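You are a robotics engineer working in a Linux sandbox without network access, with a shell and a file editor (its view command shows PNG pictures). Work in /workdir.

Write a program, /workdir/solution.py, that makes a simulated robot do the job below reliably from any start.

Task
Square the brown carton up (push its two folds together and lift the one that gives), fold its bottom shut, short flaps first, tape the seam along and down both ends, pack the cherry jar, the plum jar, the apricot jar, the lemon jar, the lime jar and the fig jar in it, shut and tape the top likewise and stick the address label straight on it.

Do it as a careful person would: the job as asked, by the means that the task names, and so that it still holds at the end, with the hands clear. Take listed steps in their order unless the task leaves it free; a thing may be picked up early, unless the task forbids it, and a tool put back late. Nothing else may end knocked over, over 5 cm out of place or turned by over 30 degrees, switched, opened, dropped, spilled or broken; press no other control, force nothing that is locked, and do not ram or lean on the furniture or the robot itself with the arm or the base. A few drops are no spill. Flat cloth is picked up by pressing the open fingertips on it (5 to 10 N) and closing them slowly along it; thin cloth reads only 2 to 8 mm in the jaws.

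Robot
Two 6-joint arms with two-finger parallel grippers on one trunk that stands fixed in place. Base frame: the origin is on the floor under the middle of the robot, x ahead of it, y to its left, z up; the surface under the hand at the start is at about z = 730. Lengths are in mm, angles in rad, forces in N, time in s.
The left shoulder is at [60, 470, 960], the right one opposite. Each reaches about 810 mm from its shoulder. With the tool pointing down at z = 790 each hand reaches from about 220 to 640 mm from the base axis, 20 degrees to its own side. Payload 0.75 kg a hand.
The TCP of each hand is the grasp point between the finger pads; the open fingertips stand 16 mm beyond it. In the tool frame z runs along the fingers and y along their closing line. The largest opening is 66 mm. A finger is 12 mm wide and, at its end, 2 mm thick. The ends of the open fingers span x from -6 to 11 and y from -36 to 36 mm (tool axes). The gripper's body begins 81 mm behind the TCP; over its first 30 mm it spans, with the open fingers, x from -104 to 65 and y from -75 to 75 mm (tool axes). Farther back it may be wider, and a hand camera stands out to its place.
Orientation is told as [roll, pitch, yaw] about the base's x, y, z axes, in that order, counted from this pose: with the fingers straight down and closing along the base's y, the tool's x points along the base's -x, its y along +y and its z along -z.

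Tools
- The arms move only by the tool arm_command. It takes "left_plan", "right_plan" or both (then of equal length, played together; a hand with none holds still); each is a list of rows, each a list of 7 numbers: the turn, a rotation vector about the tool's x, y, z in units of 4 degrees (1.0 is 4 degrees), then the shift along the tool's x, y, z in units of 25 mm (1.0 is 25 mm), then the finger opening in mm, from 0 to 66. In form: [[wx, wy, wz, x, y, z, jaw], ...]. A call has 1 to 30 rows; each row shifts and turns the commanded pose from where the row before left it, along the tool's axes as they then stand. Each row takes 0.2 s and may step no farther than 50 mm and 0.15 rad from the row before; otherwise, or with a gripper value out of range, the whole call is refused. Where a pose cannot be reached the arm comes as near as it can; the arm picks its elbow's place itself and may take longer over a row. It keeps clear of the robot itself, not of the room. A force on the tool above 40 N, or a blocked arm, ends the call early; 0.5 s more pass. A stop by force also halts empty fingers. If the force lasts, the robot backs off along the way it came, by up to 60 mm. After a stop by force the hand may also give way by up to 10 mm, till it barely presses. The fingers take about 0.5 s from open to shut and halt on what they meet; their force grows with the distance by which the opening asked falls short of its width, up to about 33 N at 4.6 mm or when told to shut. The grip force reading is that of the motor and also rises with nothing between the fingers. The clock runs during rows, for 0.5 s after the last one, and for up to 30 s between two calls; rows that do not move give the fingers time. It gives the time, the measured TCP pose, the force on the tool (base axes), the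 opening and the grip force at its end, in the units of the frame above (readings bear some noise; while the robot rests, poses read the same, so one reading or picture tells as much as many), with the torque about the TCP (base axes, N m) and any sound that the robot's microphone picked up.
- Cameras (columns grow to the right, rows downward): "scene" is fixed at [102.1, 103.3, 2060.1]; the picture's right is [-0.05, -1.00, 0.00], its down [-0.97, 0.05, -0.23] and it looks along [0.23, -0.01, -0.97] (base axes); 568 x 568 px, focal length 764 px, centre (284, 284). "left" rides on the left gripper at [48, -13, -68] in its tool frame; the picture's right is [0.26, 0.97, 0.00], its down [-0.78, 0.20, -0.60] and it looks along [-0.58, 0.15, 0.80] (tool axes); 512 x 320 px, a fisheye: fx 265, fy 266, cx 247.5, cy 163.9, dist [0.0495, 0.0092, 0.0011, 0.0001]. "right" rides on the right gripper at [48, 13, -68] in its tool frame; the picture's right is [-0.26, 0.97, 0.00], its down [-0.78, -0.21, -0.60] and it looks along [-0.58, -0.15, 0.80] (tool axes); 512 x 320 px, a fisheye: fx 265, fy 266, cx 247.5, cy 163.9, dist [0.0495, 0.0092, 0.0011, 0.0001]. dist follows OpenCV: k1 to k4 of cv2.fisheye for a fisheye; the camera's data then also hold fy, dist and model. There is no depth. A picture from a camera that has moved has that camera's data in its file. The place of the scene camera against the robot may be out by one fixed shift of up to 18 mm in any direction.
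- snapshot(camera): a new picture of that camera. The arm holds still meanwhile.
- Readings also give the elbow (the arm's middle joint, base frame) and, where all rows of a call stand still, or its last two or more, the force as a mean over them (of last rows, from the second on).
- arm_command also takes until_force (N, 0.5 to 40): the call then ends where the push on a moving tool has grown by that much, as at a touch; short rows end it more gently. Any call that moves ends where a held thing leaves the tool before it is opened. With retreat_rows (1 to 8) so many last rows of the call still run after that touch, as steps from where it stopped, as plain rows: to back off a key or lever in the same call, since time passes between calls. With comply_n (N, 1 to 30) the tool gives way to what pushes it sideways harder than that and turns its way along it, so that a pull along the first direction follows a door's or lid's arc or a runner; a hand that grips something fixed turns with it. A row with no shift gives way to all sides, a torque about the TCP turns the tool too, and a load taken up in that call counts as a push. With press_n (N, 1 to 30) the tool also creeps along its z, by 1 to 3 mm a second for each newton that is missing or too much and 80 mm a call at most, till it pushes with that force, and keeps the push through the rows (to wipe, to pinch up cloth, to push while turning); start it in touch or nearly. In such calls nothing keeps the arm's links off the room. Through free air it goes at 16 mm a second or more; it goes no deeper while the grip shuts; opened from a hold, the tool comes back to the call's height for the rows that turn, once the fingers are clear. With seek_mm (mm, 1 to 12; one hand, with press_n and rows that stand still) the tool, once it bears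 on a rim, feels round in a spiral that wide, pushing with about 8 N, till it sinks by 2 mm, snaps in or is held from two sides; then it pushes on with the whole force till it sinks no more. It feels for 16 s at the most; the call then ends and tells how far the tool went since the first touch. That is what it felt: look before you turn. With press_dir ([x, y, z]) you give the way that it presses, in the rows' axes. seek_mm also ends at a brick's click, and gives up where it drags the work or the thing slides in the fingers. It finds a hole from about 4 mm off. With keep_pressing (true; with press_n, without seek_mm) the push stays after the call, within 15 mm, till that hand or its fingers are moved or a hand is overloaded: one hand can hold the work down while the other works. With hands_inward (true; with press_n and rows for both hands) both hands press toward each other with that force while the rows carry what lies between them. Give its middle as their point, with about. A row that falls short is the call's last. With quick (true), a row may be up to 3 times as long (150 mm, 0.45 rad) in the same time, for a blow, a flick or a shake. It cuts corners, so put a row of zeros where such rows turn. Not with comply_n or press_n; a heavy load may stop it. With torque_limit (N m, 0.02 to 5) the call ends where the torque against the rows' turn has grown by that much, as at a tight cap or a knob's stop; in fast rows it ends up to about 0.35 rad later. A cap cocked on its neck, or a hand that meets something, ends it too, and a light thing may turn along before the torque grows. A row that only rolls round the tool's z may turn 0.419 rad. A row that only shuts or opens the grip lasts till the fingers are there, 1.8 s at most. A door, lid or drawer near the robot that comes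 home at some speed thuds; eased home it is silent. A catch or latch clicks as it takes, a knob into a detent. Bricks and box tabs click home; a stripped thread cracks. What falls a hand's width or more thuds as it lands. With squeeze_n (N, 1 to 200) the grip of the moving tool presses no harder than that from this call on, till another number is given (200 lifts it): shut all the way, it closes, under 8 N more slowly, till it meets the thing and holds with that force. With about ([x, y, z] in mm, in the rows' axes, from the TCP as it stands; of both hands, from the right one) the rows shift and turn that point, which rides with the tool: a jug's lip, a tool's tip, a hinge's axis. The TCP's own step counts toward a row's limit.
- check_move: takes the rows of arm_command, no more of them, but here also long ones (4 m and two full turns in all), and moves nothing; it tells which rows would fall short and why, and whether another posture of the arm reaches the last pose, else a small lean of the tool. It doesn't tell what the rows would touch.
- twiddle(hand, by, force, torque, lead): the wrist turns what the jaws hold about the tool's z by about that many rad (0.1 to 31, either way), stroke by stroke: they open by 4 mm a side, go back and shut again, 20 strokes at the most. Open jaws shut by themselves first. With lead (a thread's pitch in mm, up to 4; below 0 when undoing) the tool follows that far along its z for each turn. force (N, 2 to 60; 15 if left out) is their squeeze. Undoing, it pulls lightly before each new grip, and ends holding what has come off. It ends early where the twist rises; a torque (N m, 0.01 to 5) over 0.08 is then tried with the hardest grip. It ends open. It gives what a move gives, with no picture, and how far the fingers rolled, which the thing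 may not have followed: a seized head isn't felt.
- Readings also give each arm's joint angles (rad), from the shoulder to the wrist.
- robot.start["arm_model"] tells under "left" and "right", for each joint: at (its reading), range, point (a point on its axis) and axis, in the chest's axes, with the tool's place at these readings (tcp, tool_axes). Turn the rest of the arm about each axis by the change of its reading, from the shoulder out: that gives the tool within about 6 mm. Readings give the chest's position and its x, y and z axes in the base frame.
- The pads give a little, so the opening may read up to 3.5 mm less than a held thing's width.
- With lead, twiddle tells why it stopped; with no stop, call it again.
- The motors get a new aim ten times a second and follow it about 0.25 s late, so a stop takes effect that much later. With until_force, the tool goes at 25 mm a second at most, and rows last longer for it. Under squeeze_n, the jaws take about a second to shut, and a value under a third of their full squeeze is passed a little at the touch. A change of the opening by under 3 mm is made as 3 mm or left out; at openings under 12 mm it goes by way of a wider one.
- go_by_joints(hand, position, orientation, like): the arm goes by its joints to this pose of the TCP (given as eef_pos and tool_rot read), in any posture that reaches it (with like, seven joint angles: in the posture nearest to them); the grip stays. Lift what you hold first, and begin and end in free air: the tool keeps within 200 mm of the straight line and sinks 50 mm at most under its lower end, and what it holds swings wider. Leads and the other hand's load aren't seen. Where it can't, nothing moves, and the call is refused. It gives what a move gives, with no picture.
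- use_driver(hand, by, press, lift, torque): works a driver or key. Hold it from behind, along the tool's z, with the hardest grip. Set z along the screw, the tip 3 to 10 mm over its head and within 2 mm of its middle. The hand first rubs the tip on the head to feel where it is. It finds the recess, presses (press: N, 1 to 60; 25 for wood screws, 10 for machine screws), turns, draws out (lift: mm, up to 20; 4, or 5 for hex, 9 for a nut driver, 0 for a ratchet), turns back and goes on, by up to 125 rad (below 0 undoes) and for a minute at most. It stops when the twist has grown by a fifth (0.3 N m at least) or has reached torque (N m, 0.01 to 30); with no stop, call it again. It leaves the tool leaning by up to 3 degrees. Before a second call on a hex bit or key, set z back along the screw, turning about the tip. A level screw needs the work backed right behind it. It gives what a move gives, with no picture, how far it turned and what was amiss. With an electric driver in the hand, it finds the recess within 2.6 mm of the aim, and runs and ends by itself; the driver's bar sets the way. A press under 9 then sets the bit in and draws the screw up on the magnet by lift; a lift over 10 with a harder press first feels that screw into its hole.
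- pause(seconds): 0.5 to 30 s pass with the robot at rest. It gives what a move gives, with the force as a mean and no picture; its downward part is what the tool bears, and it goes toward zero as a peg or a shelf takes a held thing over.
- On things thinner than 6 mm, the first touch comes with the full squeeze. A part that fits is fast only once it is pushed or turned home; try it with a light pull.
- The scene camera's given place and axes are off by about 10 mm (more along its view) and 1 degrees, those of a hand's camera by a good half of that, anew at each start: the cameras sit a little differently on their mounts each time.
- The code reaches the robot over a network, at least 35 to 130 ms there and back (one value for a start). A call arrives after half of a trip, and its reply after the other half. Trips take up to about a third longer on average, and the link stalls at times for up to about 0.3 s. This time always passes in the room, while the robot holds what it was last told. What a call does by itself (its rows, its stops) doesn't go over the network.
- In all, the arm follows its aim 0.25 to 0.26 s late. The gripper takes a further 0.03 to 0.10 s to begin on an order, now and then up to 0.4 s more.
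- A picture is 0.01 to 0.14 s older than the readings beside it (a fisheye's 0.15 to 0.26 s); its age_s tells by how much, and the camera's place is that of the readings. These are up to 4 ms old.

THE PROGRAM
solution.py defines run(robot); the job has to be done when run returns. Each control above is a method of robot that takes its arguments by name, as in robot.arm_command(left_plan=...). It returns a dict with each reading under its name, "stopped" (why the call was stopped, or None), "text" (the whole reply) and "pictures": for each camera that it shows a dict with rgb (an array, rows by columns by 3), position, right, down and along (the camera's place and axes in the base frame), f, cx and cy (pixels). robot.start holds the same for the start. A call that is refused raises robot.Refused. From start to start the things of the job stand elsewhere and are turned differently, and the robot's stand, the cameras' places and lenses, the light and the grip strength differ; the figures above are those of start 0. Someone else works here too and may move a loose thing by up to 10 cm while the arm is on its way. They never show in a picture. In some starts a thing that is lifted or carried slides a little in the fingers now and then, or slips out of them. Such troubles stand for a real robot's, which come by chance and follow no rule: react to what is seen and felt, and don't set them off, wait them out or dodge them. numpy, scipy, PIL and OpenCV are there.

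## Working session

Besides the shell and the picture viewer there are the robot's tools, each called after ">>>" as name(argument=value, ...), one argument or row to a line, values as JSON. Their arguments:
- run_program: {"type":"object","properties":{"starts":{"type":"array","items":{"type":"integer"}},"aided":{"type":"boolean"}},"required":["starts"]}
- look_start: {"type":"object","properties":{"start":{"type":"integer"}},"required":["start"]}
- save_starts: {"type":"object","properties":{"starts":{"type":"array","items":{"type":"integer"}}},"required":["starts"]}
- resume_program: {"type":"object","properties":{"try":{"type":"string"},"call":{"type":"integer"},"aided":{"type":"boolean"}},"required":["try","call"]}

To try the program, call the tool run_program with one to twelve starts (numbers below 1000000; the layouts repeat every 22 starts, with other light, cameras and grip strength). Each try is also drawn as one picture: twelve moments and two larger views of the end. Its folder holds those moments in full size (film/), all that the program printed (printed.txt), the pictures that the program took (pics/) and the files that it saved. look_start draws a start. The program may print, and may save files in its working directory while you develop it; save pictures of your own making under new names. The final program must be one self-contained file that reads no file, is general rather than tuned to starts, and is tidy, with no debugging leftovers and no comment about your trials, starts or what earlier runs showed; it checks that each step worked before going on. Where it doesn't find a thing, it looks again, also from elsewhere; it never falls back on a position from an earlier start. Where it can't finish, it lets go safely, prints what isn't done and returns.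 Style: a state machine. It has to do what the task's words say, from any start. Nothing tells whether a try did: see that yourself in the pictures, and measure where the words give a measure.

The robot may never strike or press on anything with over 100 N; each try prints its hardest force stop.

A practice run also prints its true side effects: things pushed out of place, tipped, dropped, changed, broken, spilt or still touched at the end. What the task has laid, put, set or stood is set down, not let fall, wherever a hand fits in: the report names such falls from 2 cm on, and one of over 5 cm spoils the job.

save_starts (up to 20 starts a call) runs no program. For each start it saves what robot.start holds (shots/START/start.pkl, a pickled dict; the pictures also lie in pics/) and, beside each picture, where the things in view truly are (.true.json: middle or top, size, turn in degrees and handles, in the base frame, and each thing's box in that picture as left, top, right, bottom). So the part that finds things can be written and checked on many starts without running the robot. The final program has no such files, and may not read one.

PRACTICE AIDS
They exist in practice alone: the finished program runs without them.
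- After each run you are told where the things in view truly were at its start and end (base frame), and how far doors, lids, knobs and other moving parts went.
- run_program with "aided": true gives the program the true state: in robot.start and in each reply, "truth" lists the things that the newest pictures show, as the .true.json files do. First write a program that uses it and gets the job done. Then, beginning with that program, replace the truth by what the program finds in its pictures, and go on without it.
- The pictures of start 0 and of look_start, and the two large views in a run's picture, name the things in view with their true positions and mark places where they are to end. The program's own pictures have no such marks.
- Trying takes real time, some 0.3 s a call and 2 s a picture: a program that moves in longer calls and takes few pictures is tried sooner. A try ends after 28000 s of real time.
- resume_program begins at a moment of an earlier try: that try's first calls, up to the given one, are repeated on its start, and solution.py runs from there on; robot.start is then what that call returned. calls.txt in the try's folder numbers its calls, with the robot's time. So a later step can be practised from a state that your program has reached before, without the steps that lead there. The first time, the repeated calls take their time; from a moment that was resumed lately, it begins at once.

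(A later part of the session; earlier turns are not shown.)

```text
truly, at the start (base frame, mm): cherry jar middle [564.0, 21.0, 753.0], turned 46.0 degrees; brown carton inside top [330.0, 270.0, 808.0], turned -90.0 degrees; plum jar middle [357.0, -172.0, 753.0], turned 70.0 degrees; apricot jar middle [513.0, -232.0, 753.0], turned 7.0 degrees; lemon jar middle [426.0, -59.0, 753.0], turned -49.0 degrees; lime jar middle [589.0, 105.0, 753.0], turned -149.0 degrees; fig jar middle [326.0, -69.0, 753.0], turned 108.0 degrees; address label middle [610.0, -110.0, 805.0], turned -90.0 degrees; brown carton left wall middle [380.0, 300.0, 738.0], turned to 2.0 degrees (shut 90.0, open 0.0); brown carton back wall middle [380.0, 120.0, 741.0], turned to 178.0 degrees (shut 90.0, open 0.0); growing cup middle [295.0, -335.0, 752.0], turned -90.0 degrees; brown carton left bottom flap middle [290.0, 300.0, 738.0], turned to 0.0 degrees (shut 90.0, open 0.0); brown carton front bottom flap middle [286.0, 270.0, 732.0], turned to 0.0 degrees (shut 90.0, open 0.0); growing cup middle [385.0, -335.0, 752.0], turned -90.0 degrees; brown carton back bottom flap middle [286.0, 120.0, 741.0], turned to 0.0 degrees (shut 90.0, open 0.0); brown carton left top flap middle [470.0, 300.0, 738.0], turned to 0.0 degrees (shut 90.0, open 0.0)
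truly, at the end (base frame, mm): brown carton middle [297.0, 52.0, 787.0], turned 40.0 degrees; cherry jar middle [332.0, 11.0, 756.0], turned -161.0 degrees; brown carton inside top [346.0, -7.0, 738.0], turned 40.0 degrees; plum jar middle [366.0, -29.0, 756.0], turned 122.0 degrees; apricot jar middle [376.0, 59.0, 760.0], turned 161.0 degrees; lemon jar middle [484.0, -139.0, 754.0], turned 141.0 degrees; lime jar middle [411.0, 10.0, 760.0], turned -136.0 degrees; fig jar middle [283.0, -24.0, 760.0], turned 140.0 degrees; address label middle [610.0, -110.0, 805.0], turned -90.0 degrees; growing cup middle [295.0, -335.0, 752.0], turned -90.0 degrees; brown carton left top flap middle [244.0, -92.0, 867.0], turned to -43.8 degrees (shut 90.0, open 0.0); chives name plate middle [280.0, -435.0, 754.0], turned -90.0 degrees; brown carton front top flap middle [281.0, 72.0, 871.0], turned to -42.1 degrees (shut 90.0, open 0.0); growing cup middle [372.0, -313.0, 752.0], turned -124.0 degrees; thyme name plate middle [280.0, -510.0, 754.0], turned -90.0 degrees; brown carton back top flap middle [417.0, -92.0, 862.0], turned to -60.3 degrees (shut 90.0, open 0.0)
truly, parts that move: brown carton left wall turns from 90 (shut) to 0 (open) degrees: 2 at the start, 2 to 135 on the way, 89.7 at the end; brown carton back wall turns from 90 (shut) to 0 (open) degrees: 178 at the start, 45 to 178 on the way, 90.3 at the end; brown carton left bottom flap turns from 90 (shut) to 0 (open) degrees: 0 at the start, 0 to 137.7 on the way, 89.7 at the end; brown carton front bottom flap turns from 90 (shut) to 0 (open) degrees: 0 at the start, -1.5 to 90.4 on the way, 90 at the end; brown carton back bottom flap turns from 90 (shut) to 0 (open) degrees: 0 at the start, -9.6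 to 90.3 on the way, 90 at the end; brown carton left top flap turns from 90 (shut) to 0 (open) degrees: 0 at the start, -87.6 to 0 on the way, -43.8 at the end; brown carton right bottom flap turns from 90 (shut) to 0 (open) degrees: -0 at the start, -2.9 to 137.1 on the way, 89.7 at the end; brown carton right wall turns from 90 (shut) to 0 (open) degrees: 2 at the start, 2 to 135 on the way, 89.7 at the end
pack: the plum jar is not to be seen
uncover: the lemon jar is out of reach
uncover: the lemon jar is out of reach
uncover: the lemon jar is out of reach
uncover: the lemon jar is out of reach
Stopped at 'uncover'. Not done: pack the lemon jar, tape the top, stick the label on
```

```bash
cd /workdir; cat dev/lg.sh; for s in 66 73 87 82 84 124 125 126 127 128 129 130; do echo "== $s"; grep -v '^     #' runs/103_start$s/log.txt | grep -E 'laid|fallen|not laid|jar is|jar does' | cut -c1-210 | head -9; done
```

```text
# lg.sh run start from-pattern nlines  (no per-call lines unless 5th arg)
f=$(ls -d /workdir/runs/$1*_start$2)/log.txt
if [ -n "$5" ]; then grep -A $4 -m1 -- "$3" $f; else grep -v '^     #' $f | grep -A $4 -m1 -- "$3"; fi | cut -c1-${W:-200}
== 66
laid cherry right -42 [370, -215, 776] 273 {'name': 'cherry jar', 'centre': [380.0, -211.0, 754.0], 'size': [48.0, 48.0, 46.0], 'yaw': 173.0, 'tilt': 90, 'foot_top_z': [725.0, 782.0]}
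TROUBLE pack the cherry jar is not to be seen [2299, 1666, 1655, 1619, 1599]
TROUBLE pick_up the cherry jar does not lie near its old place [1757, 1729]
TROUBLE pack the cherry jar is not in the hand [2299, 1668, 1680]
TROUBLE pack the cherry jar is not to be seen [2299, 1666, 1655, 1619, 1599]
TROUBLE pick_up the cherry jar does not lie near its old place [1757, 1729]
TROUBLE pack the cherry jar is not to be seen [2299, 1666, 1655, 1619, 1599]
TROUBLE pick_up the cherry jar does not lie near its old place [1757, 1729]
TROUBLE pack the cherry jar is not to be seen [2299, 1666, 1655, 1619, 1599]
== 73
not laid plum
laid lemon right 52 [441, -203, 776] 208 {'name': 'lemon jar', 'centre': [437.0, -188.0, 754.0], 'size': [48.0, 48.0, 46.0], 'yaw': 125.0, 'tilt': 90, 'foot_top_z': [720.0, 788.0]}
TROUBLE pack the lemon jar is not in the hand [2299, 1668, 1680]
TROUBLE pack the lemon jar is not in the hand [2299, 1668, 1680]
TROUBLE pack the lemon jar is not in the hand [2299, 1668, 1680]
TROUBLE pack the lemon jar is not in the hand [2299, 1668, 1680]
TROUBLE pack the lemon jar is not in the hand [2299, 1668, 1680]
TROUBLE pack the lemon jar is not in the hand [2299, 1668, 1680]
TROUBLE pack the lemon jar is not in the hand [2299, 1668, 1680]
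== 87
laid plum right -42 [655, -271, 776] 169 {'name': 'plum jar', 'centre': [657.0, -280.0, 754.0], 'size': [48.0, 48.0, 46.0], 'yaw': 79.0, 'tilt': 90, 'foot_top_z': [720.0, 788.0]}
TROUBLE pack the plum jar is not to be seen [2303, 1716, 1666, 1655, 1619, 1599]
  [1090] fallen [ 659. -272.  754.] 169 {'name': 'plum jar','centre': [657.0,-280.0,754.0],'size': [48.0,48.0,46.0],'yaw': 79.0,'tilt': 90,'foot_top_z': [720.0,788.0]} R e[0,1,-15] 2d F[-10,-3,-1] g66 S[350,8,4
laid fig right -42 [526, -89, 776] 273 {'name': 'fig jar', 'centre': [527.0, -91.0, 754.0], 'size': [48.0, 48.0, 46.0], 'yaw': 4.0, 'tilt': 90, 'foot_top_z': [730.0, 778.0]}
== 82
not laid cherry
laid apricot right 52 [462, -179, 776] 286 {'name': 'apricot jar', 'centre': [468.0, -186.0, 754.0], 'size': [48.0, 48.0, 46.0], 'yaw': -164.0, 'tilt': 90, 'foot_top_z': [721.0, 787.0]}
TROUBLE pack the apricot jar is not to be seen [2299, 1666, 1655, 1619, 1599]
  [869] fallen [ 470. -184.  754.] -75 {'name': 'apricot jar','centre': [468.0,-186.0,754.0],'size': [48.0,48.0,46.0],'yaw': -164.0,'tilt': 90,'foot_top_z': [721.0,787.0]} R e[0,-1,1] 1d F[-7,-4,-1] g66 S[342,8
laid lime left 52 [610, 205, 776] 182 {'name': 'lime jar', 'centre': [611.0, 216.0, 754.0], 'size': [48.0, 48.0, 46.0], 'yaw': -86.0, 'tilt': 90, 'foot_top_z': [724.0, 784.0]}
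TROUBLE pack the lime jar is not to be seen [2299, 1666, 1655, 1619, 1599]
  [1069] fallen [611. 220. 754.] -175 {'name': 'lime jar','centre': [611.0,216.0,754.0],'size': [48.0,48.0,46.0],'yaw': -86.0,'tilt': 90,'foot_top_z': [724.0,784.0]} L e[-1,6,-12] 2d F[-12,5,-1] g66 S[353,6,47,
  [1514] laid R e[-2,1,4] 1d F[-2,-4,7] g0 S[378,41,42,0,90,90,90,90] t[0.0,0.0,842.97]
== 84
laid plum right 52 [465, -211, 776] 273 {'name': 'plum jar', 'centre': [470.0, -207.0, 754.0], 'size': [48.0, 48.0, 46.0], 'yaw': 5.0, 'tilt': 90, 'foot_top_z': [720.0, 788.0]}
TROUBLE pack the plum jar is not to be seen [2299, 1666, 1655, 1619, 1599]
  [793] fallen [ 465. -215.  754.] -87 {'name': 'plum jar','centre': [470.0,-207.0,754.0],'size': [48.0,48.0,46.0],'yaw': 5.0,'tilt': 90,'foot_top_z': [720.0,788.0]} R e[2,-3,1] 1d F[-8,-5,-2] g66 S[341,7,45,0,
laid lemon right 52 [395, -171, 776] 273 {'name': 'lemon jar', 'centre': [404.0, -167.0, 754.0], 'size': [48.0, 48.0, 46.0], 'yaw': -177.0, 'tilt': 90, 'foot_top_z': [722.0, 786.0]}
TROUBLE pack the lemon jar is not to be seen [2303, 1716, 1666, 1655, 1619, 1599]
  [1004] fallen [ 402. -171.  754.] -89 {'name': 'lemon jar','centre': [404.0,-167.0,754.0],'size': [48.0,48.0,46.0],'yaw': -177.0,'tilt': 90,'foot_top_z': [722.0,786.0]} R e[-1,-1,0] 0d F[-7,-8,-2] g66 S[345,5
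laid fig right 52 [252, -159, 776] 299 {'name': 'fig jar', 'centre': [254.0, -164.0, 754.0], 'size': [48.0, 48.0, 46.0], 'yaw': -150.0, 'tilt': 90, 'foot_top_z': [728.0, 781.0]}
TROUBLE pack the fig jar is not to be seen [2303, 1716, 1666, 1655, 1619, 1599]
  [1206] fallen [ 252. -165.  754.] -61 {'name': 'fig jar','centre': [254.0,-164.0,754.0],'size': [48.0,48.0,46.0],'yaw': -150.0,'tilt': 90,'foot_top_z': [728.0,781.0]} R e[2,-2,1] 1d F[-2,-5,0] g66 S[343,6,44,
== 124
not laid cherry
laid apricot right 52 [430, -170, 776] 247 {'name': 'apricot jar', 'centre': [434.0, -177.0, 754.0], 'size': [48.0, 48.0, 46.0], 'yaw': -32.0, 'tilt': 90, 'foot_top_z': [720.0, 787.0]}
TROUBLE pack the apricot jar is not to be seen [2299, 1666, 1655, 1619, 1599]
  [945] fallen [ 523. -568.  754.] 90 {'name': 'apricot jar','centre': [434.0,-177.0,754.0],'size': [48.0,48.0,46.0],'yaw': -32.0,'tilt': 90,'foot_top_z': [720.0,787.0]} R e[-1,-2,-7] 1d F[-7,-2,-2] g66 S[346,-
TROUBLE pick_up the apricot jar is not in the hand [1760, 1748, 1680]
  [978] fallen [ 528. -545.  754.] -66 {'name': 'apricot jar','centre': [434.0,-177.0,754.0],'size': [48.0,48.0,46.0],'yaw': -32.0,'tilt': 90,'foot_top_z': [720.0,787.0]} R e[-4,1,-6] 1d F[-7,1,-2] g66 S[346,-2
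TROUBLE pick_up the apricot jar is not in the hand [1760, 1748, 1680]
  [1012] fallen [ 553. -547.  754.] -77 {'name': 'apricot jar','centre': [434.0,-177.0,754.0],'size': [48.0,48.0,46.0],'yaw': -32.0,'tilt': 90,'foot_top_z': [720.0,787.0]} R e[-3,-3,-8] 1d F[-6,1,0] g66 S[345,-
TROUBLE pick_up the apricot jar is not in the hand [1760, 1748, 1680]
== 125
laid cherry right 52 [385, -200, 776] 234 {'name': 'cherry jar', 'centre': [397.0, -204.0, 754.0], 'size': [48.0, 48.0, 46.0], 'yaw': 136.0, 'tilt': 90, 'foot_top_z': [720.0, 787.0]}
TROUBLE pack the cherry jar is not to be seen [2299, 1666, 1655, 1619, 1599]
  [806] fallen [ 396. -203.  754.] -133 {'name': 'cherry jar','centre': [397.0,-204.0,754.0],'size': [48.0,48.0,46.0],'yaw': 136.0,'tilt': 90,'foot_top_z': [720.0,787.0]} R e[-1,-1,-1] 1d F[-5,-6,-1] g66 S[344,
laid apricot left 52 [556, 101, 776] 91 {'name': 'apricot jar', 'centre': [549.0, 97.0, 754.0], 'size': [48.0, 48.0, 46.0], 'yaw': 1.0, 'tilt': 90, 'foot_top_z': [720.0, 788.0]}
TROUBLE pack the apricot jar is not to be seen [2303, 1716, 1666, 1655, 1619, 1599]
  [1012] fallen [546. 101. 754.] 91 {'name': 'apricot jar','centre': [549.0,97.0,754.0],'size': [48.0,48.0,46.0],'yaw': 1.0,'tilt': 90,'foot_top_z': [720.0,788.0]} S[342,2,42,0,-46,-42,-46,-44] t[-0.0,0.01,843.
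  [1056] fallen [669. 274. 754.] 18 {'name': 'apricot jar','centre': [513.0,239.0,754.0],'size': [48.0,48.0,46.0],'yaw': -29.0,'tilt': 90,'foot_top_z': [725.0,782.0]} L e[2,2,4] 1d F[-11,3,-2] g66 S[343,2,42,0,
TROUBLE pick_up the apricot jar is out of reach [1763, 2316]
  [1081] fallen [667. 279. 754.] -9 {'name': 'apricot jar','centre': [513.0,239.0,754.0],'size': [48.0,48.0,46.0],'yaw': -29.0,'tilt': 90,'foot_top_z': [725.0,782.0]} L e[-2,1,-13] 2d F[-12,3,-2] g66 S[343,2,42
== 126
not laid plum
laid lemon right 52 [385, -249, 776] 325 {'name': 'lemon jar', 'centre': [383.0, -244.0, 754.0], 'size': [48.0, 48.0, 46.0], 'yaw': -124.0, 'tilt': 90, 'foot_top_z': [720.0, 788.0]}
TROUBLE pack the lemon jar is not to be seen [2299, 1666, 1655, 1619, 1599]
  [891] fallen [ 384. -243.  754.] -33 {'name': 'lemon jar','centre': [383.0,-244.0,754.0],'size': [48.0,48.0,46.0],'yaw': -124.0,'tilt': 90,'foot_top_z': [720.0,788.0]} R e[0,1,3] 0d F[-8,-5,-1] g66 S[341,9,45
laid fig right 52 [325, -200, 776] 0 {'name': 'fig jar', 'centre': [326.0, -200.0, 754.0], 'size': [48.0, 48.0, 46.0], 'yaw': 89.0, 'tilt': 90, 'foot_top_z': [722.0, 787.0]}
TROUBLE pack the fig jar is not to be seen [2299, 1666, 1655, 1619, 1599]
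  [1099] fallen [ 326. -198.  754.] 0 {'name': 'fig jar','centre': [326.0,-200.0,754.0],'size': [48.0,48.0,46.0],'yaw': 89.0,'tilt': 90,'foot_top_z': [722.0,787.0]} R e[2,0,3] 0d F[-6,-4,-1] g66 S[340,12,42,0,-
  [1489] laid R e[-2,0,4] 1d F[1,0,4] g0 S[383,39,40,0,90,90,90,90] t[0.0,0.0,843.1]
== 127
not laid cherry
laid apricot right 52 [279, -162, 776] 260 {'name': 'apricot jar', 'centre': [289.0, -163.0, 754.0], 'size': [48.0, 48.0, 46.0], 'yaw': -13.0, 'tilt': 90, 'foot_top_z': [724.0, 784.0]}
TROUBLE pack the apricot jar is not to be seen [2303, 1716, 1666, 1655, 1619, 1599]
  [827] fallen [ 287. -164.  754.] -103 {'name': 'apricot jar','centre': [289.0,-163.0,754.0],'size': [48.0,48.0,46.0],'yaw': -13.0,'tilt': 90,'foot_top_z': [724.0,784.0]} R e[-4,-3,0] 1d F[-4,-5,-1] g66 S[359,
laid lime left 52 [574, 101, 776] 117 {'name': 'lime jar', 'centre': [568.0, 97.0, 754.0], 'size': [48.0, 48.0, 46.0], 'yaw': -153.0, 'tilt': 90, 'foot_top_z': [722.0, 786.0]}
TROUBLE pack the lime jar is not to be seen [2303, 1716, 1666, 1655, 1619, 1599]
  [1054] fallen [568.  94. 754.] -62 {'name': 'lime jar','centre': [568.0,97.0,754.0],'size': [48.0,48.0,46.0],'yaw': -153.0,'tilt': 90,'foot_top_z': [722.0,786.0]} S[355,11,46,0,-45,-41,-45,-35] t[-0.0,0.0,843
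  [1083] fallen [568.  94. 754.] 119 {'name': 'lime jar','centre': [568.0,97.0,754.0],'size': [48.0,48.0,46.0],'yaw': -153.0,'tilt': 90,'foot_top_z': [722.0,786.0]} L e[-3,-2,-1] 1d F[-8,6,-1] g66 S[328,7,45,0,
  [1524] laid R e[1,1,7] 1d F[-3,-6,13] g0 S[361,29,36,0,90,90,90,90] t[-0.0,0.0,842.96]
== 128
laid plum right 52 [464, -212, 776] 273 {'name': 'plum jar', 'centre': [469.0, -206.0, 754.0], 'size': [48.0, 48.0, 46.0], 'yaw': 3.0, 'tilt': 90, 'foot_top_z': [720.0, 788.0]}
TROUBLE pack the plum jar is not to be seen [2299, 1666, 1655, 1619, 1599]
  [823] fallen [ 465. -214.  754.] -88 {'name': 'plum jar','centre': [469.0,-206.0,754.0],'size': [48.0,48.0,46.0],'yaw': 3.0,'tilt': 90,'foot_top_z': [720.0,788.0]} R e[-3,-1,0] 0d F[-7,-5,-1] g66 S[339,10,45,
laid lemon right 52 [393, -171, 776] 273 {'name': 'lemon jar', 'centre': [398.0, -170.0, 754.0], 'size': [48.0, 48.0, 46.0], 'yaw': -175.0, 'tilt': 90, 'foot_top_z': [724.0, 784.0]}
TROUBLE pack the lemon jar is not to be seen [2303, 1716, 1666, 1655, 1619, 1599]
TROUBLE pick_up the lemon jar does not lie near its old place [1757, 1729]
TROUBLE pack the lemon jar is not to be seen [2303, 1716, 1666, 1655, 1619, 1599]
TROUBLE pick_up the lemon jar does not lie near its old place [1757, 1729]
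TROUBLE pack the lemon jar is not to be seen [2303, 1716, 1666, 1655, 1619, 1599]
== 129
laid cherry right 52 [310, -200, 776] 325 {'name': 'cherry jar', 'centre': [312.0, -204.0, 754.0], 'size': [48.0, 48.0, 46.0], 'yaw': 55.0, 'tilt': 90, 'foot_top_z': [720.0, 787.0]}
TROUBLE pack the cherry jar is not to be seen [2299, 1666, 1655, 1619, 1599]
  [792] fallen [ 312. -202.  754.] -36 {'name': 'cherry jar','centre': [312.0,-204.0,754.0],'size': [48.0,48.0,46.0],'yaw': 55.0,'tilt': 90,'foot_top_z': [720.0,787.0]} R e[3,-3,-2] 0d F[-6,-5,-2] g66 S[343,-3,
laid apricot left 52 [595, 295, 776] 169 {'name': 'apricot jar', 'centre': [597.0, 304.0, 754.0], 'size': [48.0, 48.0, 46.0], 'yaw': -95.0, 'tilt': 90, 'foot_top_z': [725.0, 782.0]}
laid lime right 52 [437, -218, 776] 286 {'name': 'lime jar', 'centre': [428.0, -219.0, 754.0], 'size': [48.0, 48.0, 46.0], 'yaw': 15.0, 'tilt': 90, 'foot_top_z': [720.0, 788.0]}
TROUBLE pack the lime jar is not to be seen [2299, 1666, 1655, 1619, 1599]
  [1160] fallen [ 428. -217.  754.] -74 {'name': 'lime jar','centre': [428.0,-219.0,754.0],'size': [48.0,48.0,46.0],'yaw': 15.0,'tilt': 90,'foot_top_z': [720.0,788.0]} R e[3,-3,1] 1d F[-8,-5,-1] g66 S[350,8,46,
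  [1592] laid R e[1,1,2] 1d F[2,1,4] g0 S[367,38,37,0,90,90,90,90] t[0.0,0.0,843.12]
== 130
laid plum right -42 [356, -165, 776] 247 {'name': 'plum jar', 'centre': [350.0, -169.0, 754.0], 'size': [48.0, 48.0, 46.0], 'yaw': 157.0, 'tilt': 90, 'foot_top_z': [720.0, 788.0]}
TROUBLE pack the plum jar is not to be seen [2303, 1716, 1666, 1655, 1619, 1599]
  [845] fallen [ 348. -163.  754.] -113 {'name': 'plum jar','centre': [350.0,-169.0,754.0],'size': [48.0,48.0,46.0],'yaw': 157.0,'tilt': 90,'foot_top_z': [720.0,788.0]} R e[2,-2,-7] 1d F[-6,-6,-2] g66 S[341,4,4
  [877] fallen [ 350. -163.  754.] -113 {'name': 'plum jar','centre': [350.0,-169.0,754.0],'size': [48.0,48.0,46.0],'yaw': 157.0,'tilt': 90,'foot_top_z': [720.0,788.0]} R e[1,-2,-8] 1d F[-5,-7,-1] g66 S[345,50,
  [921] fallen [ 341. -244.  754.] -18 {'name': 'plum jar','centre': [342.0,-249.0,754.0],'size': [48.0,48.0,46.0],'yaw': -110.0,'tilt': 90,'foot_top_z': [721.0,787.0]} R e[-1,2,-1] 1d F[-6,-4,-2] g66 S[345,50,
laid lemon right 52 [475, -125, 776] 234 {'name': 'lemon jar', 'centre': [484.0, -139.0, 754.0], 'size': [48.0, 48.0, 46.0], 'yaw': 141.0, 'tilt': 90, 'foot_top_z': [725.0, 782.0]}
TROUBLE uncover the lemon jar is out of reach [2320, 2316]
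TROUBLE uncover the lemon jar is out of reach [2320, 2316]
TROUBLE uncover the lemon jar is out of reach [2320, 2316]
```

```bash
cd /workdir && cat src/d_fallen.py && sed -n 1,184p src/b_jars.py
```

```text
# ---------------------------------------------------------------- a jar that has fallen on its side

JAR_ENDS = [(JAR_RADIUS - 1) * CIRCLE - depth * Z for depth in (0, JAR_HEIGHT)]


def fallen_pose(x, y, yaw):
    """The pose of a jar that lies there with its lid toward a heading: in the middle of the lid, x down and z out of it."""
    return pose(vec(x, y, TABLE + JAR_RADIUS) + JAR_HEIGHT / 2 * level(yaw), turn(Z, yaw) @ turn(Y, 90))


def is_tinted(colours, name):
    """From 0 to 1, how surely each pixel has a jar's colour."""
    tint, wanted = colours - colours.mean(2, keepdims=True), unit(LID_COLOURS[name] - np.mean(LID_COLOURS[name]))
    along = tint @ wanted
    across = np.linalg.norm(tint - along[..., None] * wanted, axis=2)
    return np.float32(np.clip(((along - 1.5 * across) / (colours.mean(2) + 0.05) - 0.04) / 0.12, 0, 1))


def lid_signs(view, jar):
    """How much a view speaks for the lid being where this pose has it: a dark groove runs below it, and no paper label."""
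    eye = unit(apply(inv(jar), view.origin))
    rim = (JAR_RADIUS - 1) * CIRCLE[(CIRCLE @ unit(eye * (1, 1, 0)) > 0.4) & (CIRCLE[:, 0] < 0.1)]
    colours = sample(view.colours, np.array([view.project(apply(jar, rim - depth * Z)) for depth in range(3, 20)]))
    strength = np.log(np.ptp(colours, axis=2) + 0.05)
    groove = np.minimum(strength[:-6], strength[6:]) - strength[3:-3]
    paper = (colours[8:15].min(2) > 0.4) & (np.ptp(colours[8:15], axis=2) < 0.2)
    return (np.clip(np.median(groove, axis=1)[1:7].max(), -0.03, 0.1) - 0.2 * np.median(paper.mean(0))) * max(1 - 2 * abs(eye[2]), 0.1)


def spot_fallen(pictures, name, near, clutter):
    """The pose of a jar that lies on its side not far from a place, or None. What the clutter covers tells nothing."""
    def views_of(centre, reach, scale):
        views = [View(picture, centre, reach, scale) for picture in pictures]
        return [(view, is_tinted(view.colours, name) * (view.shown & (view.draw(clutter) == 0))) for view in views]

    def score(values):
        jar, total = fallen_pose(*values), 0
        for view, tinted in views:
            ends = [apply(jar, end) for end in JAR_ENDS]
            image = view.draw([np.vstack(ends), ends[int(apply(inv(jar), view.origin)[2] < -JAR_HEIGHT / 2)]])
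            total += view.area_support(image > 0, tinted) + 3 * view.edge_support(image)
        return total

    grid = (near[0], near[1], TABLE + JAR_RADIUS) + 5 * np.array(list(product(range(-40, 41), range(-40, 41), [0])))
    cover = sum(sample(cv2.blur(tinted, (22, 22)), view.project(grid)[None], cv2.BORDER_CONSTANT)[0] for view, tinted in views_of(near, 250, 2))
    middle = grid[np.argmax(cover - np.linalg.norm(grid - near, axis=1) / 400)]
    views = views_of(middle, 55, 0.7)
    x, y, yaw = max((climb(score, vec(*middle[:2], yaw), np.diag([3.0, 3, 6]), (1, 0.5, 0.2)) for yaw in range(0, 180, 30)), key=score)
    jar = max((fallen_pose(x, y, yaw + a) for a in (0, 180)), key=lambda jar: sum(lid_signs(view, jar) for view, _ in views))
    return jar if score((x, y, yaw)) > 2500 else None


# ---------------------------------------------------------------- finding the jars

JARS = ('cherry', 'plum', 'apricot', 'lemon', 'lime', 'fig')
LID_COLOURS = {'cherry': (0.72, 0.13, 0.16), 'plum': (0.40, 0.20, 0.55), 'apricot': (0.95, 0.48, 0.14),
               'lemon': (0.92, 0.78, 0.16), 'lime': (0.30, 0.58, 0.20), 'fig': (0.40, 0.25, 0.19)}
JAR_RADIUS, LID_RADIUS, JAR_HEIGHT = 24.0, 23.0, 46.0
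LID_LEVEL = TABLE + JAR_HEIGHT


def balanced(picture):
    """The picture with the table's colour made 1, 1, 1."""
    if not hasattr(picture, 'white'):
        rgb = picture.rgb[::4, ::4].reshape(-1, 3).astype(float) + 1
        pale = rgb[rgb.min(1) > 0.72 * rgb.max(1)]
        pale = pale if len(pale) > 100 else rgb
        picture.white = np.median(pale[pale.sum(1) >= np.percentile(pale.sum(1), 70)], axis=0)
    return (picture.rgb / picture.white).astype(np.float32)


def plan_view(picture, low, high, z, step):
    """The picture as it lies on a level: its colours, where it shows anything, and the points."""
    xs, ys = np.meshgrid(np.arange(low[0], high[0], step), np.arange(low[1], high[1], step), indexing='ij')
    points = np.stack([xs, ys, np.full(xs.shape, z)], -1)
    pixels = picture.project(points)
    sight = points - picture.T[:3, 3]
    steep = -sight[..., 2] > 0.42 * np.linalg.norm(sight, axis=-1)
    return sample(balanced(picture), pixels), picture.shows(pixels) & steep, points


def lid_candidates(picture, low, high, z):
    """Places where an even, coloured disc of a lid's size stands out from all that is round it."""
    step = 2.0
    colours, shown, points = plan_view(picture, low, high, z, step)
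    image = np.log(cv2.GaussianBlur(colours, (0, 0), 0.8) + 0.08)
    disc = cv2.circle(np.zeros((19, 19), np.float32), (9, 9), 9, 1.0, -1)
    disc /= disc.sum()
    mean = cv2.filter2D(image, -1, disc)
    spread = np.sqrt(np.maximum(cv2.filter2D(image * image, -1, disc) - mean * mean, 0).sum(-1))
    contrast = [np.linalg.norm(np.roll(image, np.round(14 * level(a)[:2]).astype(int), (0, 1)) - mean, axis=-1)
                for a in range(0, 360, 20)]
    score = np.percentile(contrast, 15, axis=0) / (spread + 0.04) * shown * (np.ptp(mean, axis=-1) > 0.06)
    peaks = (score == cv2.dilate(score, np.ones((15, 15), np.uint8))) & (score > 1.0)
    return points[peaks][np.argsort(-score[peaks])[:14]]


def trace_lid(picture, centre):
    """Fit the lid's rim near a guess; its near half may not show against the jar. Gives its middle and its colour, or None."""
    image = balanced(picture)
    angles = np.radians(np.arange(0, 360, 9))
    ways = np.stack([np.cos(angles), np.sin(angles), 0 * angles], -1)
    terms = np.stack([np.cos(angles), np.sin(angles), 1 + 0 * angles, np.cos(2 * angles), np.sin(2 * angles)], -1)
    radii, far = np.arange(12, 34, 0.5), ways @ unit(centre - picture.T[:3, 3]) > -0.1
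    for _ in range(3):
        pixels = picture.project(centre + ways[:, None] * radii[:, None])
        profile = sample(image, pixels)
        inner = sum(np.roll(profile[:, :8].mean(1, keepdims=True), k, 0) for k in (-1, 0, 1)) / 3
        change = np.linalg.norm(profile - inner, axis=-1) / (np.linalg.norm(inner, axis=-1) + 1e-3)
        slope = cv2.GaussianBlur(np.gradient(change, axis=1), (7, 1), 1.0)
        onset = radii[np.argmax(slope / (0.12 + change) * np.exp(-0.5 * ((radii - LID_RADIUS) / 7) ** 2), axis=1), None]
        slope = np.where(np.abs(radii - onset - 1) <= 3, slope, 0)
        peak = np.maximum(slope - 0.6 * slope.max(1, keepdims=True), 1e-9)
        rim = peak @ radii / peak.sum(1) - LID_RADIUS
        seen = picture.shows(pixels[:, 24]) & (slope.max(1) > 0.006)
        weight = trust = seen * np.minimum(slope.max(1) / 0.03, 1)
        for _ in range(6):
            normal = terms.T * weight @ terms + np.diag([0.01, 0.01, 0.5, 3, 3])
            fit = np.linalg.solve(normal, terms.T * weight @ rim)
            miss = rim - terms @ fit
            weight = trust / (1 + (miss / 0.8) ** 2)
        centre = centre + vec(fit[0], fit[1], 0)
    good = seen & (np.abs(miss) < 1.3)
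    if max(good.mean(), good[far].mean() - 0.1) > 0.72 and abs(fit[2]) < 3.5 and np.hypot(*fit[:2]) < 2:
        return centre, np.median(profile[:, :6].reshape(-1, 3), axis=0)
    return None


def lid_misfit(colour, name):
    """How badly a colour fits that of a jar's lid, in any light and under any glare; under 1 it fits."""
    parts = np.column_stack([LID_COLOURS[name], np.ones(3)])
    light, glare = np.clip(np.linalg.lstsq(parts, colour, rcond=None)[0], (0.15, -0.05), (1.5, 0.75))
    miss = np.linalg.norm(parts @ (light, glare) - colour) / (np.ptp(colour) + 0.1) + 0.06 * abs(math.log(light))
    return miss / 0.27 if np.ptp(colour) > 0.04 else 9.0


def lid_name(colour):
    return min(JARS, key=lambda name: lid_misfit(colour, name))


def find_lids(picture, low=(170, -380), high=(760, 480), z=LID_LEVEL):
    """The lids that a picture shows, as (middle, colour)."""
    found = []
    for guess in lid_candidates(picture, low, high, z):
        lid = trace_lid(picture, guess)
        if lid and lid_misfit(lid[1], lid_name(lid[1])) < 1 and all(np.linalg.norm(lid[0] - other) > 20 for other, _ in found):
            found.append(lid)
    return found


def bare_spots(picture):
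    """Places on the table, at the level of a lid, where the picture shows room for a jar."""
    colours, shown, points = plan_view(picture, (190, -350), (700, 430), TABLE, 5.0)
    pale = shown & (colours.min(2) > 0.5) & (np.ptp(colours, axis=2) < 0.14)
    even = cv2.morphologyEx(np.log(colours.mean(2) + 0.1), cv2.MORPH_GRADIENT, np.ones((2, 2))) < 0.12
    room = [5 * cv2.distanceTransform(np.pad(mask, 1).astype(np.uint8), cv2.DIST_L2, 5)[1:-1:3, 1:-1:3] for mask in (pale, even)]
    return points[::3, ::3][(room[0] > 44) & (room[1] > 30)] + JAR_HEIGHT * Z


# ---------------------------------------------------------------- calibration

JOINT_DOUBT = np.radians([1.5, 0.5, 0.7, 4.0, 0.7, 5.0])
MOUNT_DOUBT = vec(5, 5, 12, 0.008, 0.008, 0.008)
SCENE_DOUBT = vec(14, 14, 24, 0.016, 0.016, 0.016)
FINGER_CORNERS = {'left': np.array([[8, -35, 16], [8, 32.5, 16]]), 'right': np.array([[8, -32.5, 16], [8, 35, 16]])}


def finger_corners(pictures):
    """The pixels of the open fingers' far corners. The fingers are what stays dark in all of a hand's pictures."""
    light = np.max([balanced(picture).max(2) for picture in pictures], axis=0)
    light = cv2.resize(cv2.GaussianBlur(light, (0, 0), 0.7), None, fx=4, fy=4, interpolation=cv2.INTER_LINEAR)
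    dark = cv2.morphologyEx((light < 0.6 * np.median(light[:600, 700:1300])).astype(np.uint8), cv2.MORPH_OPEN, np.ones((3, 3)))
    _, parts = cv2.connectedComponents(dark)
    corners = []
    for root, outward in ((parts[720:, 40:360], vec(0.6, -0.8)), (parts[720:, 1680:2000], vec(-0.6, -0.8))):
        if not root.any():
            raise Trouble('the fingers do not show in the hand camera')
        pixels = (np.argwhere(parts == np.bincount(root[root > 0]).argmax())[:, ::-1] + 0.5) / 4 - 0.5
        reach = pixels @ outward
        corners.append(pixels[reach > reach.max() - 1.5].mean(0))
    return np.array(corners)


def adjust(rig, sightings, corners, jars, noise):
    """Fit the joints' offsets, the cameras' mounts and the jars' places to (picture, jar, pixel) sightings."""
    names = list(jars)
    pictures = list(dict.fromkeys(picture for picture, _, _ in sightings))
    doubt = np.concatenate([JOINT_DOUBT, MOUNT_DOUBT] * 2 + [SCENE_DOUBT, np.full(2 * len(names), 60.0)])

    def misses(x):
        v = x * doubt
        for arm, part in zip(rig.arms.values(), v[:24].reshape(2, 12)):
            arm.offset, arm.mount = part[:6], pose(part[6:9], spin(part[9:]))
        rig.scene_shift = pose(v[24:27], spin(v[27:30]))
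        for picture in pictures:
            rig.place(picture)
        places = {name: jars[name] + (*shift, 0) for name, shift in zip(names, v[30:].reshape(-1, 2))}
        miss = [picture.project(places[name]) - pixel for picture, name, pixel in sightings]
        for picture, pixels in corners:
            side = picture.camera
            miss += list((picture.project(FINGER_CORNERS[side], MOUNT[side] @ rig[side].mount) - pixels) / 5)
        return np.array(miss), places

    def residuals(x, scale):
        miss = misses(x)[0] / scale
        size = np.linalg.norm(miss, axis=1, keepdims=True) + 1e-9
        return np.concatenate([(miss * np.sqrt(4 * np.log1p(size ** 2 / 4)) / size).ravel(), x])

    x = np.zeros(len(doubt))
    for scale in (8 * noise, 3 * noise, noise):
        x = least_squares(residuals, x, args=(scale,), max_nfev=15, ftol=1e-4).x
    miss, places = misses(x)
    return places, np.linalg.norm(miss, axis=1)


def calibrate(rig, pictures):
    """Learn the errors of both arms and of all cameras from the lids in many pictures. Gives the jars' places."""
    seen = [(picture, lid_name(colour), middle) for picture in pictures for middle, colour in find_lids(picture)]
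    jars = {name: np.median([middle for _, other, middle in seen if other == name], axis=0)
            for name in JARS if sum(other == name for _, other, _ in seen) >= 2}
    if len(jars) < 4:
        raise Trouble('too few jars in view to calibrate the arms')
    by_hand = [[picture for picture in pictures if picture.camera == side] for side in SIDE]
    corners = [(views[0], finger_corners(views)) for views in by_hand]
    jars, _ = adjust(rig, [(p, name, p.project(middle)) for p, name, middle in seen if name in jars], corners, jars, 1.0)
    for picture in pictures:
        rig.place(picture)
    lids = [(picture, name, trace_lid(picture, jars[name])) for picture in pictures for name in jars]
    sightings = [(picture, name, picture.project(lid[0])) for picture, name, lid in lids if lid]
    jars, miss = adjust(rig, sightings, corners, jars, 0.6)
    for side in SIDE:
        if sum(m < 1.5 and picture.camera == side for m, (picture, _, _) in zip(miss, sightings)) < 10:
            raise Trouble(f'too few sightings to calibrate the {side} arm')
    return jars
```

```bash
cd /workdir && cat src/c_travel.py src/c_fit.py; cat dev/env.py; cat /tmp/j3.py
```

```text
# ---------------------------------------------------------------- travel through free air

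PARK = vec(0.55, -0.35, 1.93, 0, 1.56, 0)
# Balls that cover a hand: x, y, z in tool axes, and the radius.
HAND_BALLS = np.array([[2, -34, 8, 9], [2, 34, 8, 9], [-6, -42, -35, 20], [-6, 42, -35, 20], [-8, -58, -92, 22], [-8, 58, -92, 22],
                       [-8, 0, -105, 36], [47, 0, -84, 22], [-80, 0, -100, 30], [0, 0, -155, 45], [0, 0, -205, 45]], float)


class Block:
    """A box-shaped obstacle: its pose and its half sizes, and a radius by which it is larger all round."""

    def __init__(self, T, half, radius=0.0):
        self.into, self.half, self.radius = inv(T), np.asarray(half, float), radius

    def distance(self, points):
        out = np.abs(apply(self.into, points)) - self.half
        return np.linalg.norm(np.maximum(out, 0), axis=-1) + np.minimum(out.max(-1), 0) - self.radius


def is_clear(path, blocks, balls=HAND_BALLS):
    """Whether the hand keeps off the blocks in all of these poses."""
    points = np.array([apply(T, balls[:, :3]) for T in path])
    return all(np.min(block.distance(points) - balls[:, 3]) > 4 for block in blocks)


TABLE_TOP = Block(pose([500, 0, 640]), [900, 900, 140])  # with the low things on it
STAND = Block(pose([0, 0, 740]), [182, 900, 98])
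LEAFLET = Block(pose([790, 350, 800], turn(Y, 35)), [70, 330, 250])
WALL = Block(pose([500, 705, 1000]), [900, 100, 900])


def arm_balls(side, q, load=()):
    T, joints, _ = chain(side, q)
    balls = np.vstack([HAND_BALLS, *load])
    forearm = np.linspace(joints[2], joints[3], 4, endpoint=False)
    return np.vstack([apply(T, balls[:, :3]), forearm]), np.append(balls[:, 3], [42] * 4)


def other(side):
    return 'right' if side == 'left' else 'left'


class Traveller(Rig):
    """A rig that finds its own way between the places where it works."""

    def __init__(self, robot):
        super().__init__(robot)
        self.blocks, self.loads = {}, {side: () for side in SIDE}

    def clearance(self, side, q, beside=None):
        points, radii = arm_balls(side, q, self.loads[side])
        room = min(np.min(block.distance(points) - radii) for block in [TABLE_TOP, STAND, LEAFLET, WALL, *self.blocks.values()])
        theirs, sizes = arm_balls(other(side), self[other(side)].goal if beside is None else beside, self.loads[other(side)])
        return min(room, np.min(np.linalg.norm(points[:, None] - theirs, axis=-1) - radii[:, None] - sizes))

    def ease(self, side, q, path):
        """The least margin from the joints' ends, a straight wrist and the furniture on the way from posture q through the poses."""
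        worst = 0.35
        for A, B in zip(path[:1] + path, path):
            for T in between(A, B, steps(A, B, 40, 8)):
                last, q = q, nearest_posture(side, T, q)
                if q is None:
                    return -1.0
                points, radii = arm_balls(side, q - self[side].offset, self.loads[side])
                room = min(np.min(block.distance(points) - radii) for block in (STAND, LEAFLET))
                worst = min(worst, margin(side, q - self[side].offset), 2 * wrist_bend(last, q)[0] - 0.1, 0.1 + room / 100)
        return worst

    def best(self, side, path):
        return max((self.ease(side, q, path) for q in postures(side, path[0])), default=-1)

    def can(self, side, paths, least=0.25):
        return any(self.ease(side, q, path) > least for path in paths for q in postures(side, path[0])[:1])

    def prefer(self, side, paths, least=0.16):
        """The first of the paths that the arm follows with ease; all of them if there is no such one."""
        return next(([path] for path in paths if self.can(side, [path], least)), paths)

    def entry(self, side, paths):
        """Of equally good paths, the one that the arm follows best, and the posture in which to begin it."""
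        options = []
        for path in paths:
            for q in postures(side, path[0]):
                room = self.ease(side, q, path)
                if room > 0.04:
                    flipped = q[4] < 0.15
                    options.append((room * 8 - np.abs(q - PARK)[3:].sum() / 3 - 2 * flipped, q, path))
        if not options:
            raise OutOfReach(f'the {side} hand has no way to work at {np.round(paths[0][0][:3, 3])}')
        return max(options, key=lambda option: option[0])[1:]

    def vias(self, side, q):
        """Postures by which to leave posture q or to come to it: with the tool higher up, the shoulder lifted or the waist turned in."""
        T, vias = forward(side, q), [q - (0, 0.15, 0, 0, 0, 0), q - (0, 0.35, 0, 0, 0, 0), q - (min(q[0] - 0.7, 0), 0.35, 0, 0, 0, 0)]
        for height in (940, 1020, 1120):
            options = [nearest_posture(side, shifted(T, max(height - T[2, 3], 30) * Z + toward), q)
                       for toward in (0 * Z, 70 * unit((shoulder(side) - T[:3, 3]) * (1, 1, 0)))]
            vias += [option for option in options if margin(side, option) > 0.08 and option[4] * q[4] > 0][:1]
        return vias

    def route(self, side, q):
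        """The stops on the shortest way to a posture, where coming near to things counts as a long detour."""
        stops = np.array([self[side].goal, q, PARK, *self.vias(side, self[side].goal), *self.vias(side, q)])
        costs, checked = np.max(np.abs(stops[:, None] - stops) * (2, 2, 2, 1, 1, 1), axis=-1) + 0.1, set()
        while True:
            onward, way = dijkstra(costs, indices=1, return_predecessors=True)[1], [0]
            while way[-1] != 1:
                way.append(onward[way[-1]])
            fresh = {(min(leg), max(leg)) for leg in zip(way, way[1:])} - checked
            if not fresh:
                return list(stops[way[1:]])
            for a, b in fresh:
                postures_on_leg = np.linspace(stops[a], stops[b], int(5 * costs[a, b]) + 5)
                costs[[a, b], [b, a]] *= 1 + np.mean([max(20 - self.clearance(side, p), 0) ** 2 for p in postures_on_leg]) / 10
            checked |= fresh

    def track(self, side, stops):
        """The postures, row by row, on the way through the stops."""
        track, pace = [self[side].goal], 0.65 if len(self.loads[side]) else 1.0
        for q in stops:
            n = max(steps(forward(side, track[-1]), forward(side, q), 42 * pace, 7.5 * pace), math.ceil(np.abs(q - track[-1]).max() / 0.2))
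            track += list(np.linspace(track[-1], q, n + 1)[1:])
        return track[1:]

    def follow(self, side, stops, jaw):
        """Go through the stops. Rows cannot take the wrist through straight, so there it goes by its joints."""
        start, ahead = self[side].goal, []
        for stop in stops:
            if start[4] * stop[4] < 0:
                straight, bend = start + (stop - start) * start[4] / (start[4] - stop[4]), np.eye(6)[4] * np.sign(stop[4])
                self.play({side: self.track(side, ahead + [straight - 0.3 * bend])}, jaw, NO_PUSH)
                self.go_by_joints(side, straight + 0.3 * bend)
                ahead = []
            start, ahead = stop, ahead + [stop]
        self.play({side: self.track(side, ahead)}, jaw, NO_PUSH)

    def travel(self, jaw=None, **goals):
        """Bring one hand or both to postures, keeping clear of the room and of each other."""
        if len(goals) == 2 and all(q[4] * self[side].goal[4] > 0 for side, q in goals.items()):
            tracks = {side: self.track(side, self.route(side, q)) for side, q in goals.items()}
            n = max(map(len, tracks.values()))
            tracks = {side: track + track[-1:] * (n - len(track)) for side, track in tracks.items()}
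            apiece = min(self.clearance(side, q, PARK) for side in tracks for q in tracks[side])
            if min(self.clearance('left', a, b) for a, b in zip(tracks['left'], tracks['right'])) > min(15, apiece - 1):
                return self.play(tracks, jaw, NO_PUSH)
        for side in sorted(goals, key=lambda side: -self.clearance(side, goals[side])):
            self.follow(side, self.route(side, goals[side]), jaw)

    def begin(self, jaw=None, **choices):
        """Travel to the first pose of the best of each hand's paths. Gives the paths that were chosen."""
        chosen = {side: self.entry(side, paths) for side, paths in choices.items()}
        self.travel(jaw, **{side: q for side, (q, _) in chosen.items()})
        self.settle(*chosen)
        return [path for _, path in chosen.values()]

    def park(self, *sides):
        goals = {side: PARK for side in sides or SIDE if np.abs(self[side].goal - PARK).max() > 0.05}
        if goals:
            self.travel(**goals)
        for side in sorted(self.unsure.intersection(goals)):
            self.go_by_joints(side, PARK)

    def peek(self, target, distance=360, tilts=(32, 44, 20, 56, 8, 68, -5)):
        """Pictures of a place from those of the empty hands that can have it in view above their open fingers."""
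        goals = dict.fromkeys(SIDE, PARK)
        for side in SIDE:
            toward = unit((target - shoulder(side)) * (1, 1, 0))
            views = [pose(target - far * leaning(toward, tilt), aim(leaning(toward, tilt - 21), cross(Z, toward)))
                     for far in (distance, 0.8 * distance) for tilt in tilts]
            goals[side] = next((q for T in views for q in postures(side, T)[:1]
                                if self.ease(side, q, [T]) > 0.15 and self.clearance(side, q, goals[other(side)]) > 25), PARK)
        self.travel(66, **goals)
        return [self.picture(side) for side in SIDE if goals[side] is not PARK]

    def back_off(self, side, away):
        """Draw a hand away from whatever it touches, and then up, as far as it goes with ease."""
        arm = self[side]
        home = unit((shoulder(side) - arm.aimed[:3, 3]) * (1, 1, 0))
        firsts = [shifted(arm.aimed, share * away + inward * home) for share, inward in ((1, 0), (0.6, 0), (0.6, 15), (0.3, 25))]
        paths = [[first, shifted(first, rise * Z + inward * home)] for first in firsts for rise in (100, 50, 10) for inward in (0, 35)]
        with suppress(OutOfReach, Stopped):
            self.move(**{side: max(paths, key=lambda path: min(self.ease(side, arm.goal, path), 0.06))}, mm=15)


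def either_roll(path):
    """A path, and the same with the fingers changing places."""
    return [list(path), [T @ pose(0 * Z, turn(Z, 180)) for T in path]]


# ---------------------------------------------------------------- fitting shapes to pictures

CORNERS = np.array([(a, b, c) for a in (-1, 1) for b in (-1, 1) for c in (-1, 1)], float)
CIRCLE = np.array([level(a) for a in range(0, 360, 10)])
BALL = np.array([level(a) * cos(b) + Z * sin(b) for a in range(0, 360, 45) for b in (-90, -45, 0, 45, 90)])
JAR_SHAPE = np.vstack([(JAR_RADIUS + 3) * CIRCLE + z * Z for z in (2, -JAR_HEIGHT)])


def warmth(colours):
    red, _, blue = np.moveaxis(colours, -1, 0)
    return (red - blue) / (red + blue + 0.03)


def is_brown(colours):
    """From -1 to 1, how surely each pixel shows card. A dark one may show something in front of it."""
    sure = np.clip(np.minimum(warmth(colours) - 0.085, 0.62 - warmth(colours)) / 0.045, -1, 1)
    return np.maximum(sure, -np.clip(colours.mean(2) * 2.5 - 0.4, 0.15, 1)).astype(np.float32)


class View:
    """The part of a picture round a point, as a pinhole camera with so many mm to a pixel there would see it."""

    def __init__(self, picture, centre, reach, scale):
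        self.origin, self.half = picture.T[:3, 3], round(reach / scale)
        self.R, self.focal = aim(centre - self.origin, picture.T[:3, 1]), np.linalg.norm(centre - self.origin) / scale
        rays = np.stack(np.meshgrid(*[np.arange(-self.half, self.half + 1.0)] * 2, [self.focal]), -1)[:, :, 0]
        pixels = picture.project(self.origin + rays @ self.R.T)
        self.shown = picture.shows(pixels)
        self.colours = cv2.GaussianBlur(sample(balanced(picture), pixels), (0, 0), 0.8)
        light = np.sqrt(self.colours.mean(2)) * self.shown
        self.slopes = [np.minimum(np.abs(np.diff(light, axis=axis)) / scale, 0.04) / 0.04 - 0.15 for axis in (0, 1)]
        self.scale = scale

    def project(self, points):
        p = (points - self.origin) @ self.R
        return self.half + self.focal * p[:, :2] / np.maximum(p[:, 2:], 5)

    def draw(self, solids):
        """An image that holds the number, from 1 on, of the last of the convex solids that covers each pixel."""
        image = np.zeros(self.shown.shape, np.uint8)
        for number, points in enumerate(solids, 1):
            cv2.fillConvexPoly(image, cv2.convexHull(np.round(16 * self.project(points)).astype(np.int32)), number, shift=4)
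        return image

    def outline(self, points):
        """Points along the outline of a convex solid, and the outward direction at each of them in the view."""
        pixels = self.project(points)
        hull = cv2.convexHull(pixels.astype(np.float32), returnPoints=False).ravel()
        along, outward = [], []
        for a, b in zip(hull, np.roll(hull, -1)):
            length = np.linalg.norm(pixels[b] - pixels[a])
            n = min(int(length / 5 + 0.7), 80)
            along += [points[a] + (points[b] - points[a]) * (k + 0.5) / n for k in range(n)]
            outward += [(pixels[b] - pixels[a])[::-1] * (1, -1) / length] * n
        return np.reshape(along, (-1, 3)), np.reshape(outward, (-1, 2))

    def edge_support(self, image):
        """How much of the drawing's outlines, in mm, lies on edges in the picture."""
        return (self.slopes[0][image[1:] != image[:-1]].sum() + self.slopes[1][image[:, 1:] != image[:, :-1]].sum()) * self.scale

    def area_support(self, region, likeness):
        """The sum of the likeness over a region, in square mm."""
        return cv2.mean(likeness, region.view(np.uint8))[0] * np.count_nonzero(region) * self.scale ** 2


def climb(score, values, strides, sizes):
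    """Search for the values with the best score, along each of the strides in turn and in ever shorter steps."""
    best = score(values)
    for size in sizes:
        for stride in strides:
            for step in (size * stride, -size * stride):
                start = best
                while (trial := max((score(values + k * step), k) for k in (1, 2)))[0] > best:
                    best, values = trial[0], values + trial[1] * step
                if best > start:
                    break
    return values
import sys, glob, pickle
exec(''.join(open(f).read() for f in sorted(glob.glob('/workdir/src/[a-y]_*.py'))))
np.set_printoptions(precision=2, suppress=True, linewidth=170)
class _R: start = pickle.load(open('/workdir/shots/0/start.pkl', 'rb'))
job = Job(_R); rig = job.rig
def best(side, paths):
    return max([rig.ease(side, q, p) for p in paths for q in postures(side, p[0])] + [-1])
def limits(side, path):
    q = postures(side, path[0]); 
    if not q: return 'far'
    q = q[0]; out = [q]
    for T in path[1:]:
        q = nearest_posture(side, T, q)
        if q is None: return 'far'
        out.append(q)
    return np.min(out, 0), np.max(out, 0)
import types
M = types.ModuleType('sol'); sys.modules['sol'] = M; M.__dict__.update(globals())
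def ck(run, state, k=0):
    global job, rig
    job, _ = pickle.load(open(sorted(glob.glob(f'/workdir/runs/{run}*/ck_*_{state}.pkl'))[k], 'rb')); rig = job.rig
    for a in rig.arms.values(): a.__dict__.setdefault('bearing', np.zeros(3))
def pic(f):
    d = pickle.load(open(f, 'rb')); p = Picture.__new__(Picture); p.__dict__.update(d['pic']); return p, d

def _ints(v): return np.round(v).astype(int).tolist()
__name__ = 'x'; exec(open('/tmp/j2.py').read())
_ls = lid_signs; signs = []
def lid_signs(*a):
    r = _ls(*a); signs.append(r); return r
_climb = climb
def climb(score, *a):
    v = _climb(score, *a); scores.append((round(score(v)), round(v[2]))); return v
def all_cases():
    for d, name, yaw, c, P, D in cases():
        k = next(i for i, p in enumerate(P) if p.camera == 'scene'); t = D['truth'].get(name + ' jar')
        if t: yaw = t['yaw'] + 90 + 180 * round((yaw - t['yaw'] - 90) / 180)
        clutter = Lying(*D['expect'][1]).plates(Z) + [apply(D['fix'], t['centre']) + 23 * Z + JAR_SHAPE for k, t in D['truth'].items() if k.endswith(' jar') and name not in k]
        yield d, name, yaw, c, P[:k + 1], clutter
        yield d, name, yaw, c, P[k + 1:][:3], clutter
    P = [pic(f'runs/101_start84/p_{s}.pkl') for s in ('641_left', '642_right', '644_scene')]; e = P[0][1]['expect']
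    yield '084', 'fig', 72, vec(255, -187, 754), [p for p, _ in P], Standing(*e[1], rim=e[2]).plates(Z)
for d, name, yaw, c, P, clutter in all_cases():
    signs.clear(); scores = []; t0 = time.time()
    J = spot_fallen(P, name, c + (30, -40, 22), clutter)
    if J is None: print(d[-3:], name, None, max(scores)); continue
    m = apply(J, -23 * Z); n = len(P)
    print(d[-3:], name.ljust(7), n, np.round(m - c)[:2], f'{wrap(heading(J[:3, 2]) - yaw):5.0f}', max(scores)[0], max([s for s, a in scores if abs(wrap(a - max(scores)[1], 180)) > 25] + [0]), f'{sum(signs[:n]):.3f} {sum(signs[n:]):.3f} {time.time() - t0:.1f}s')
```

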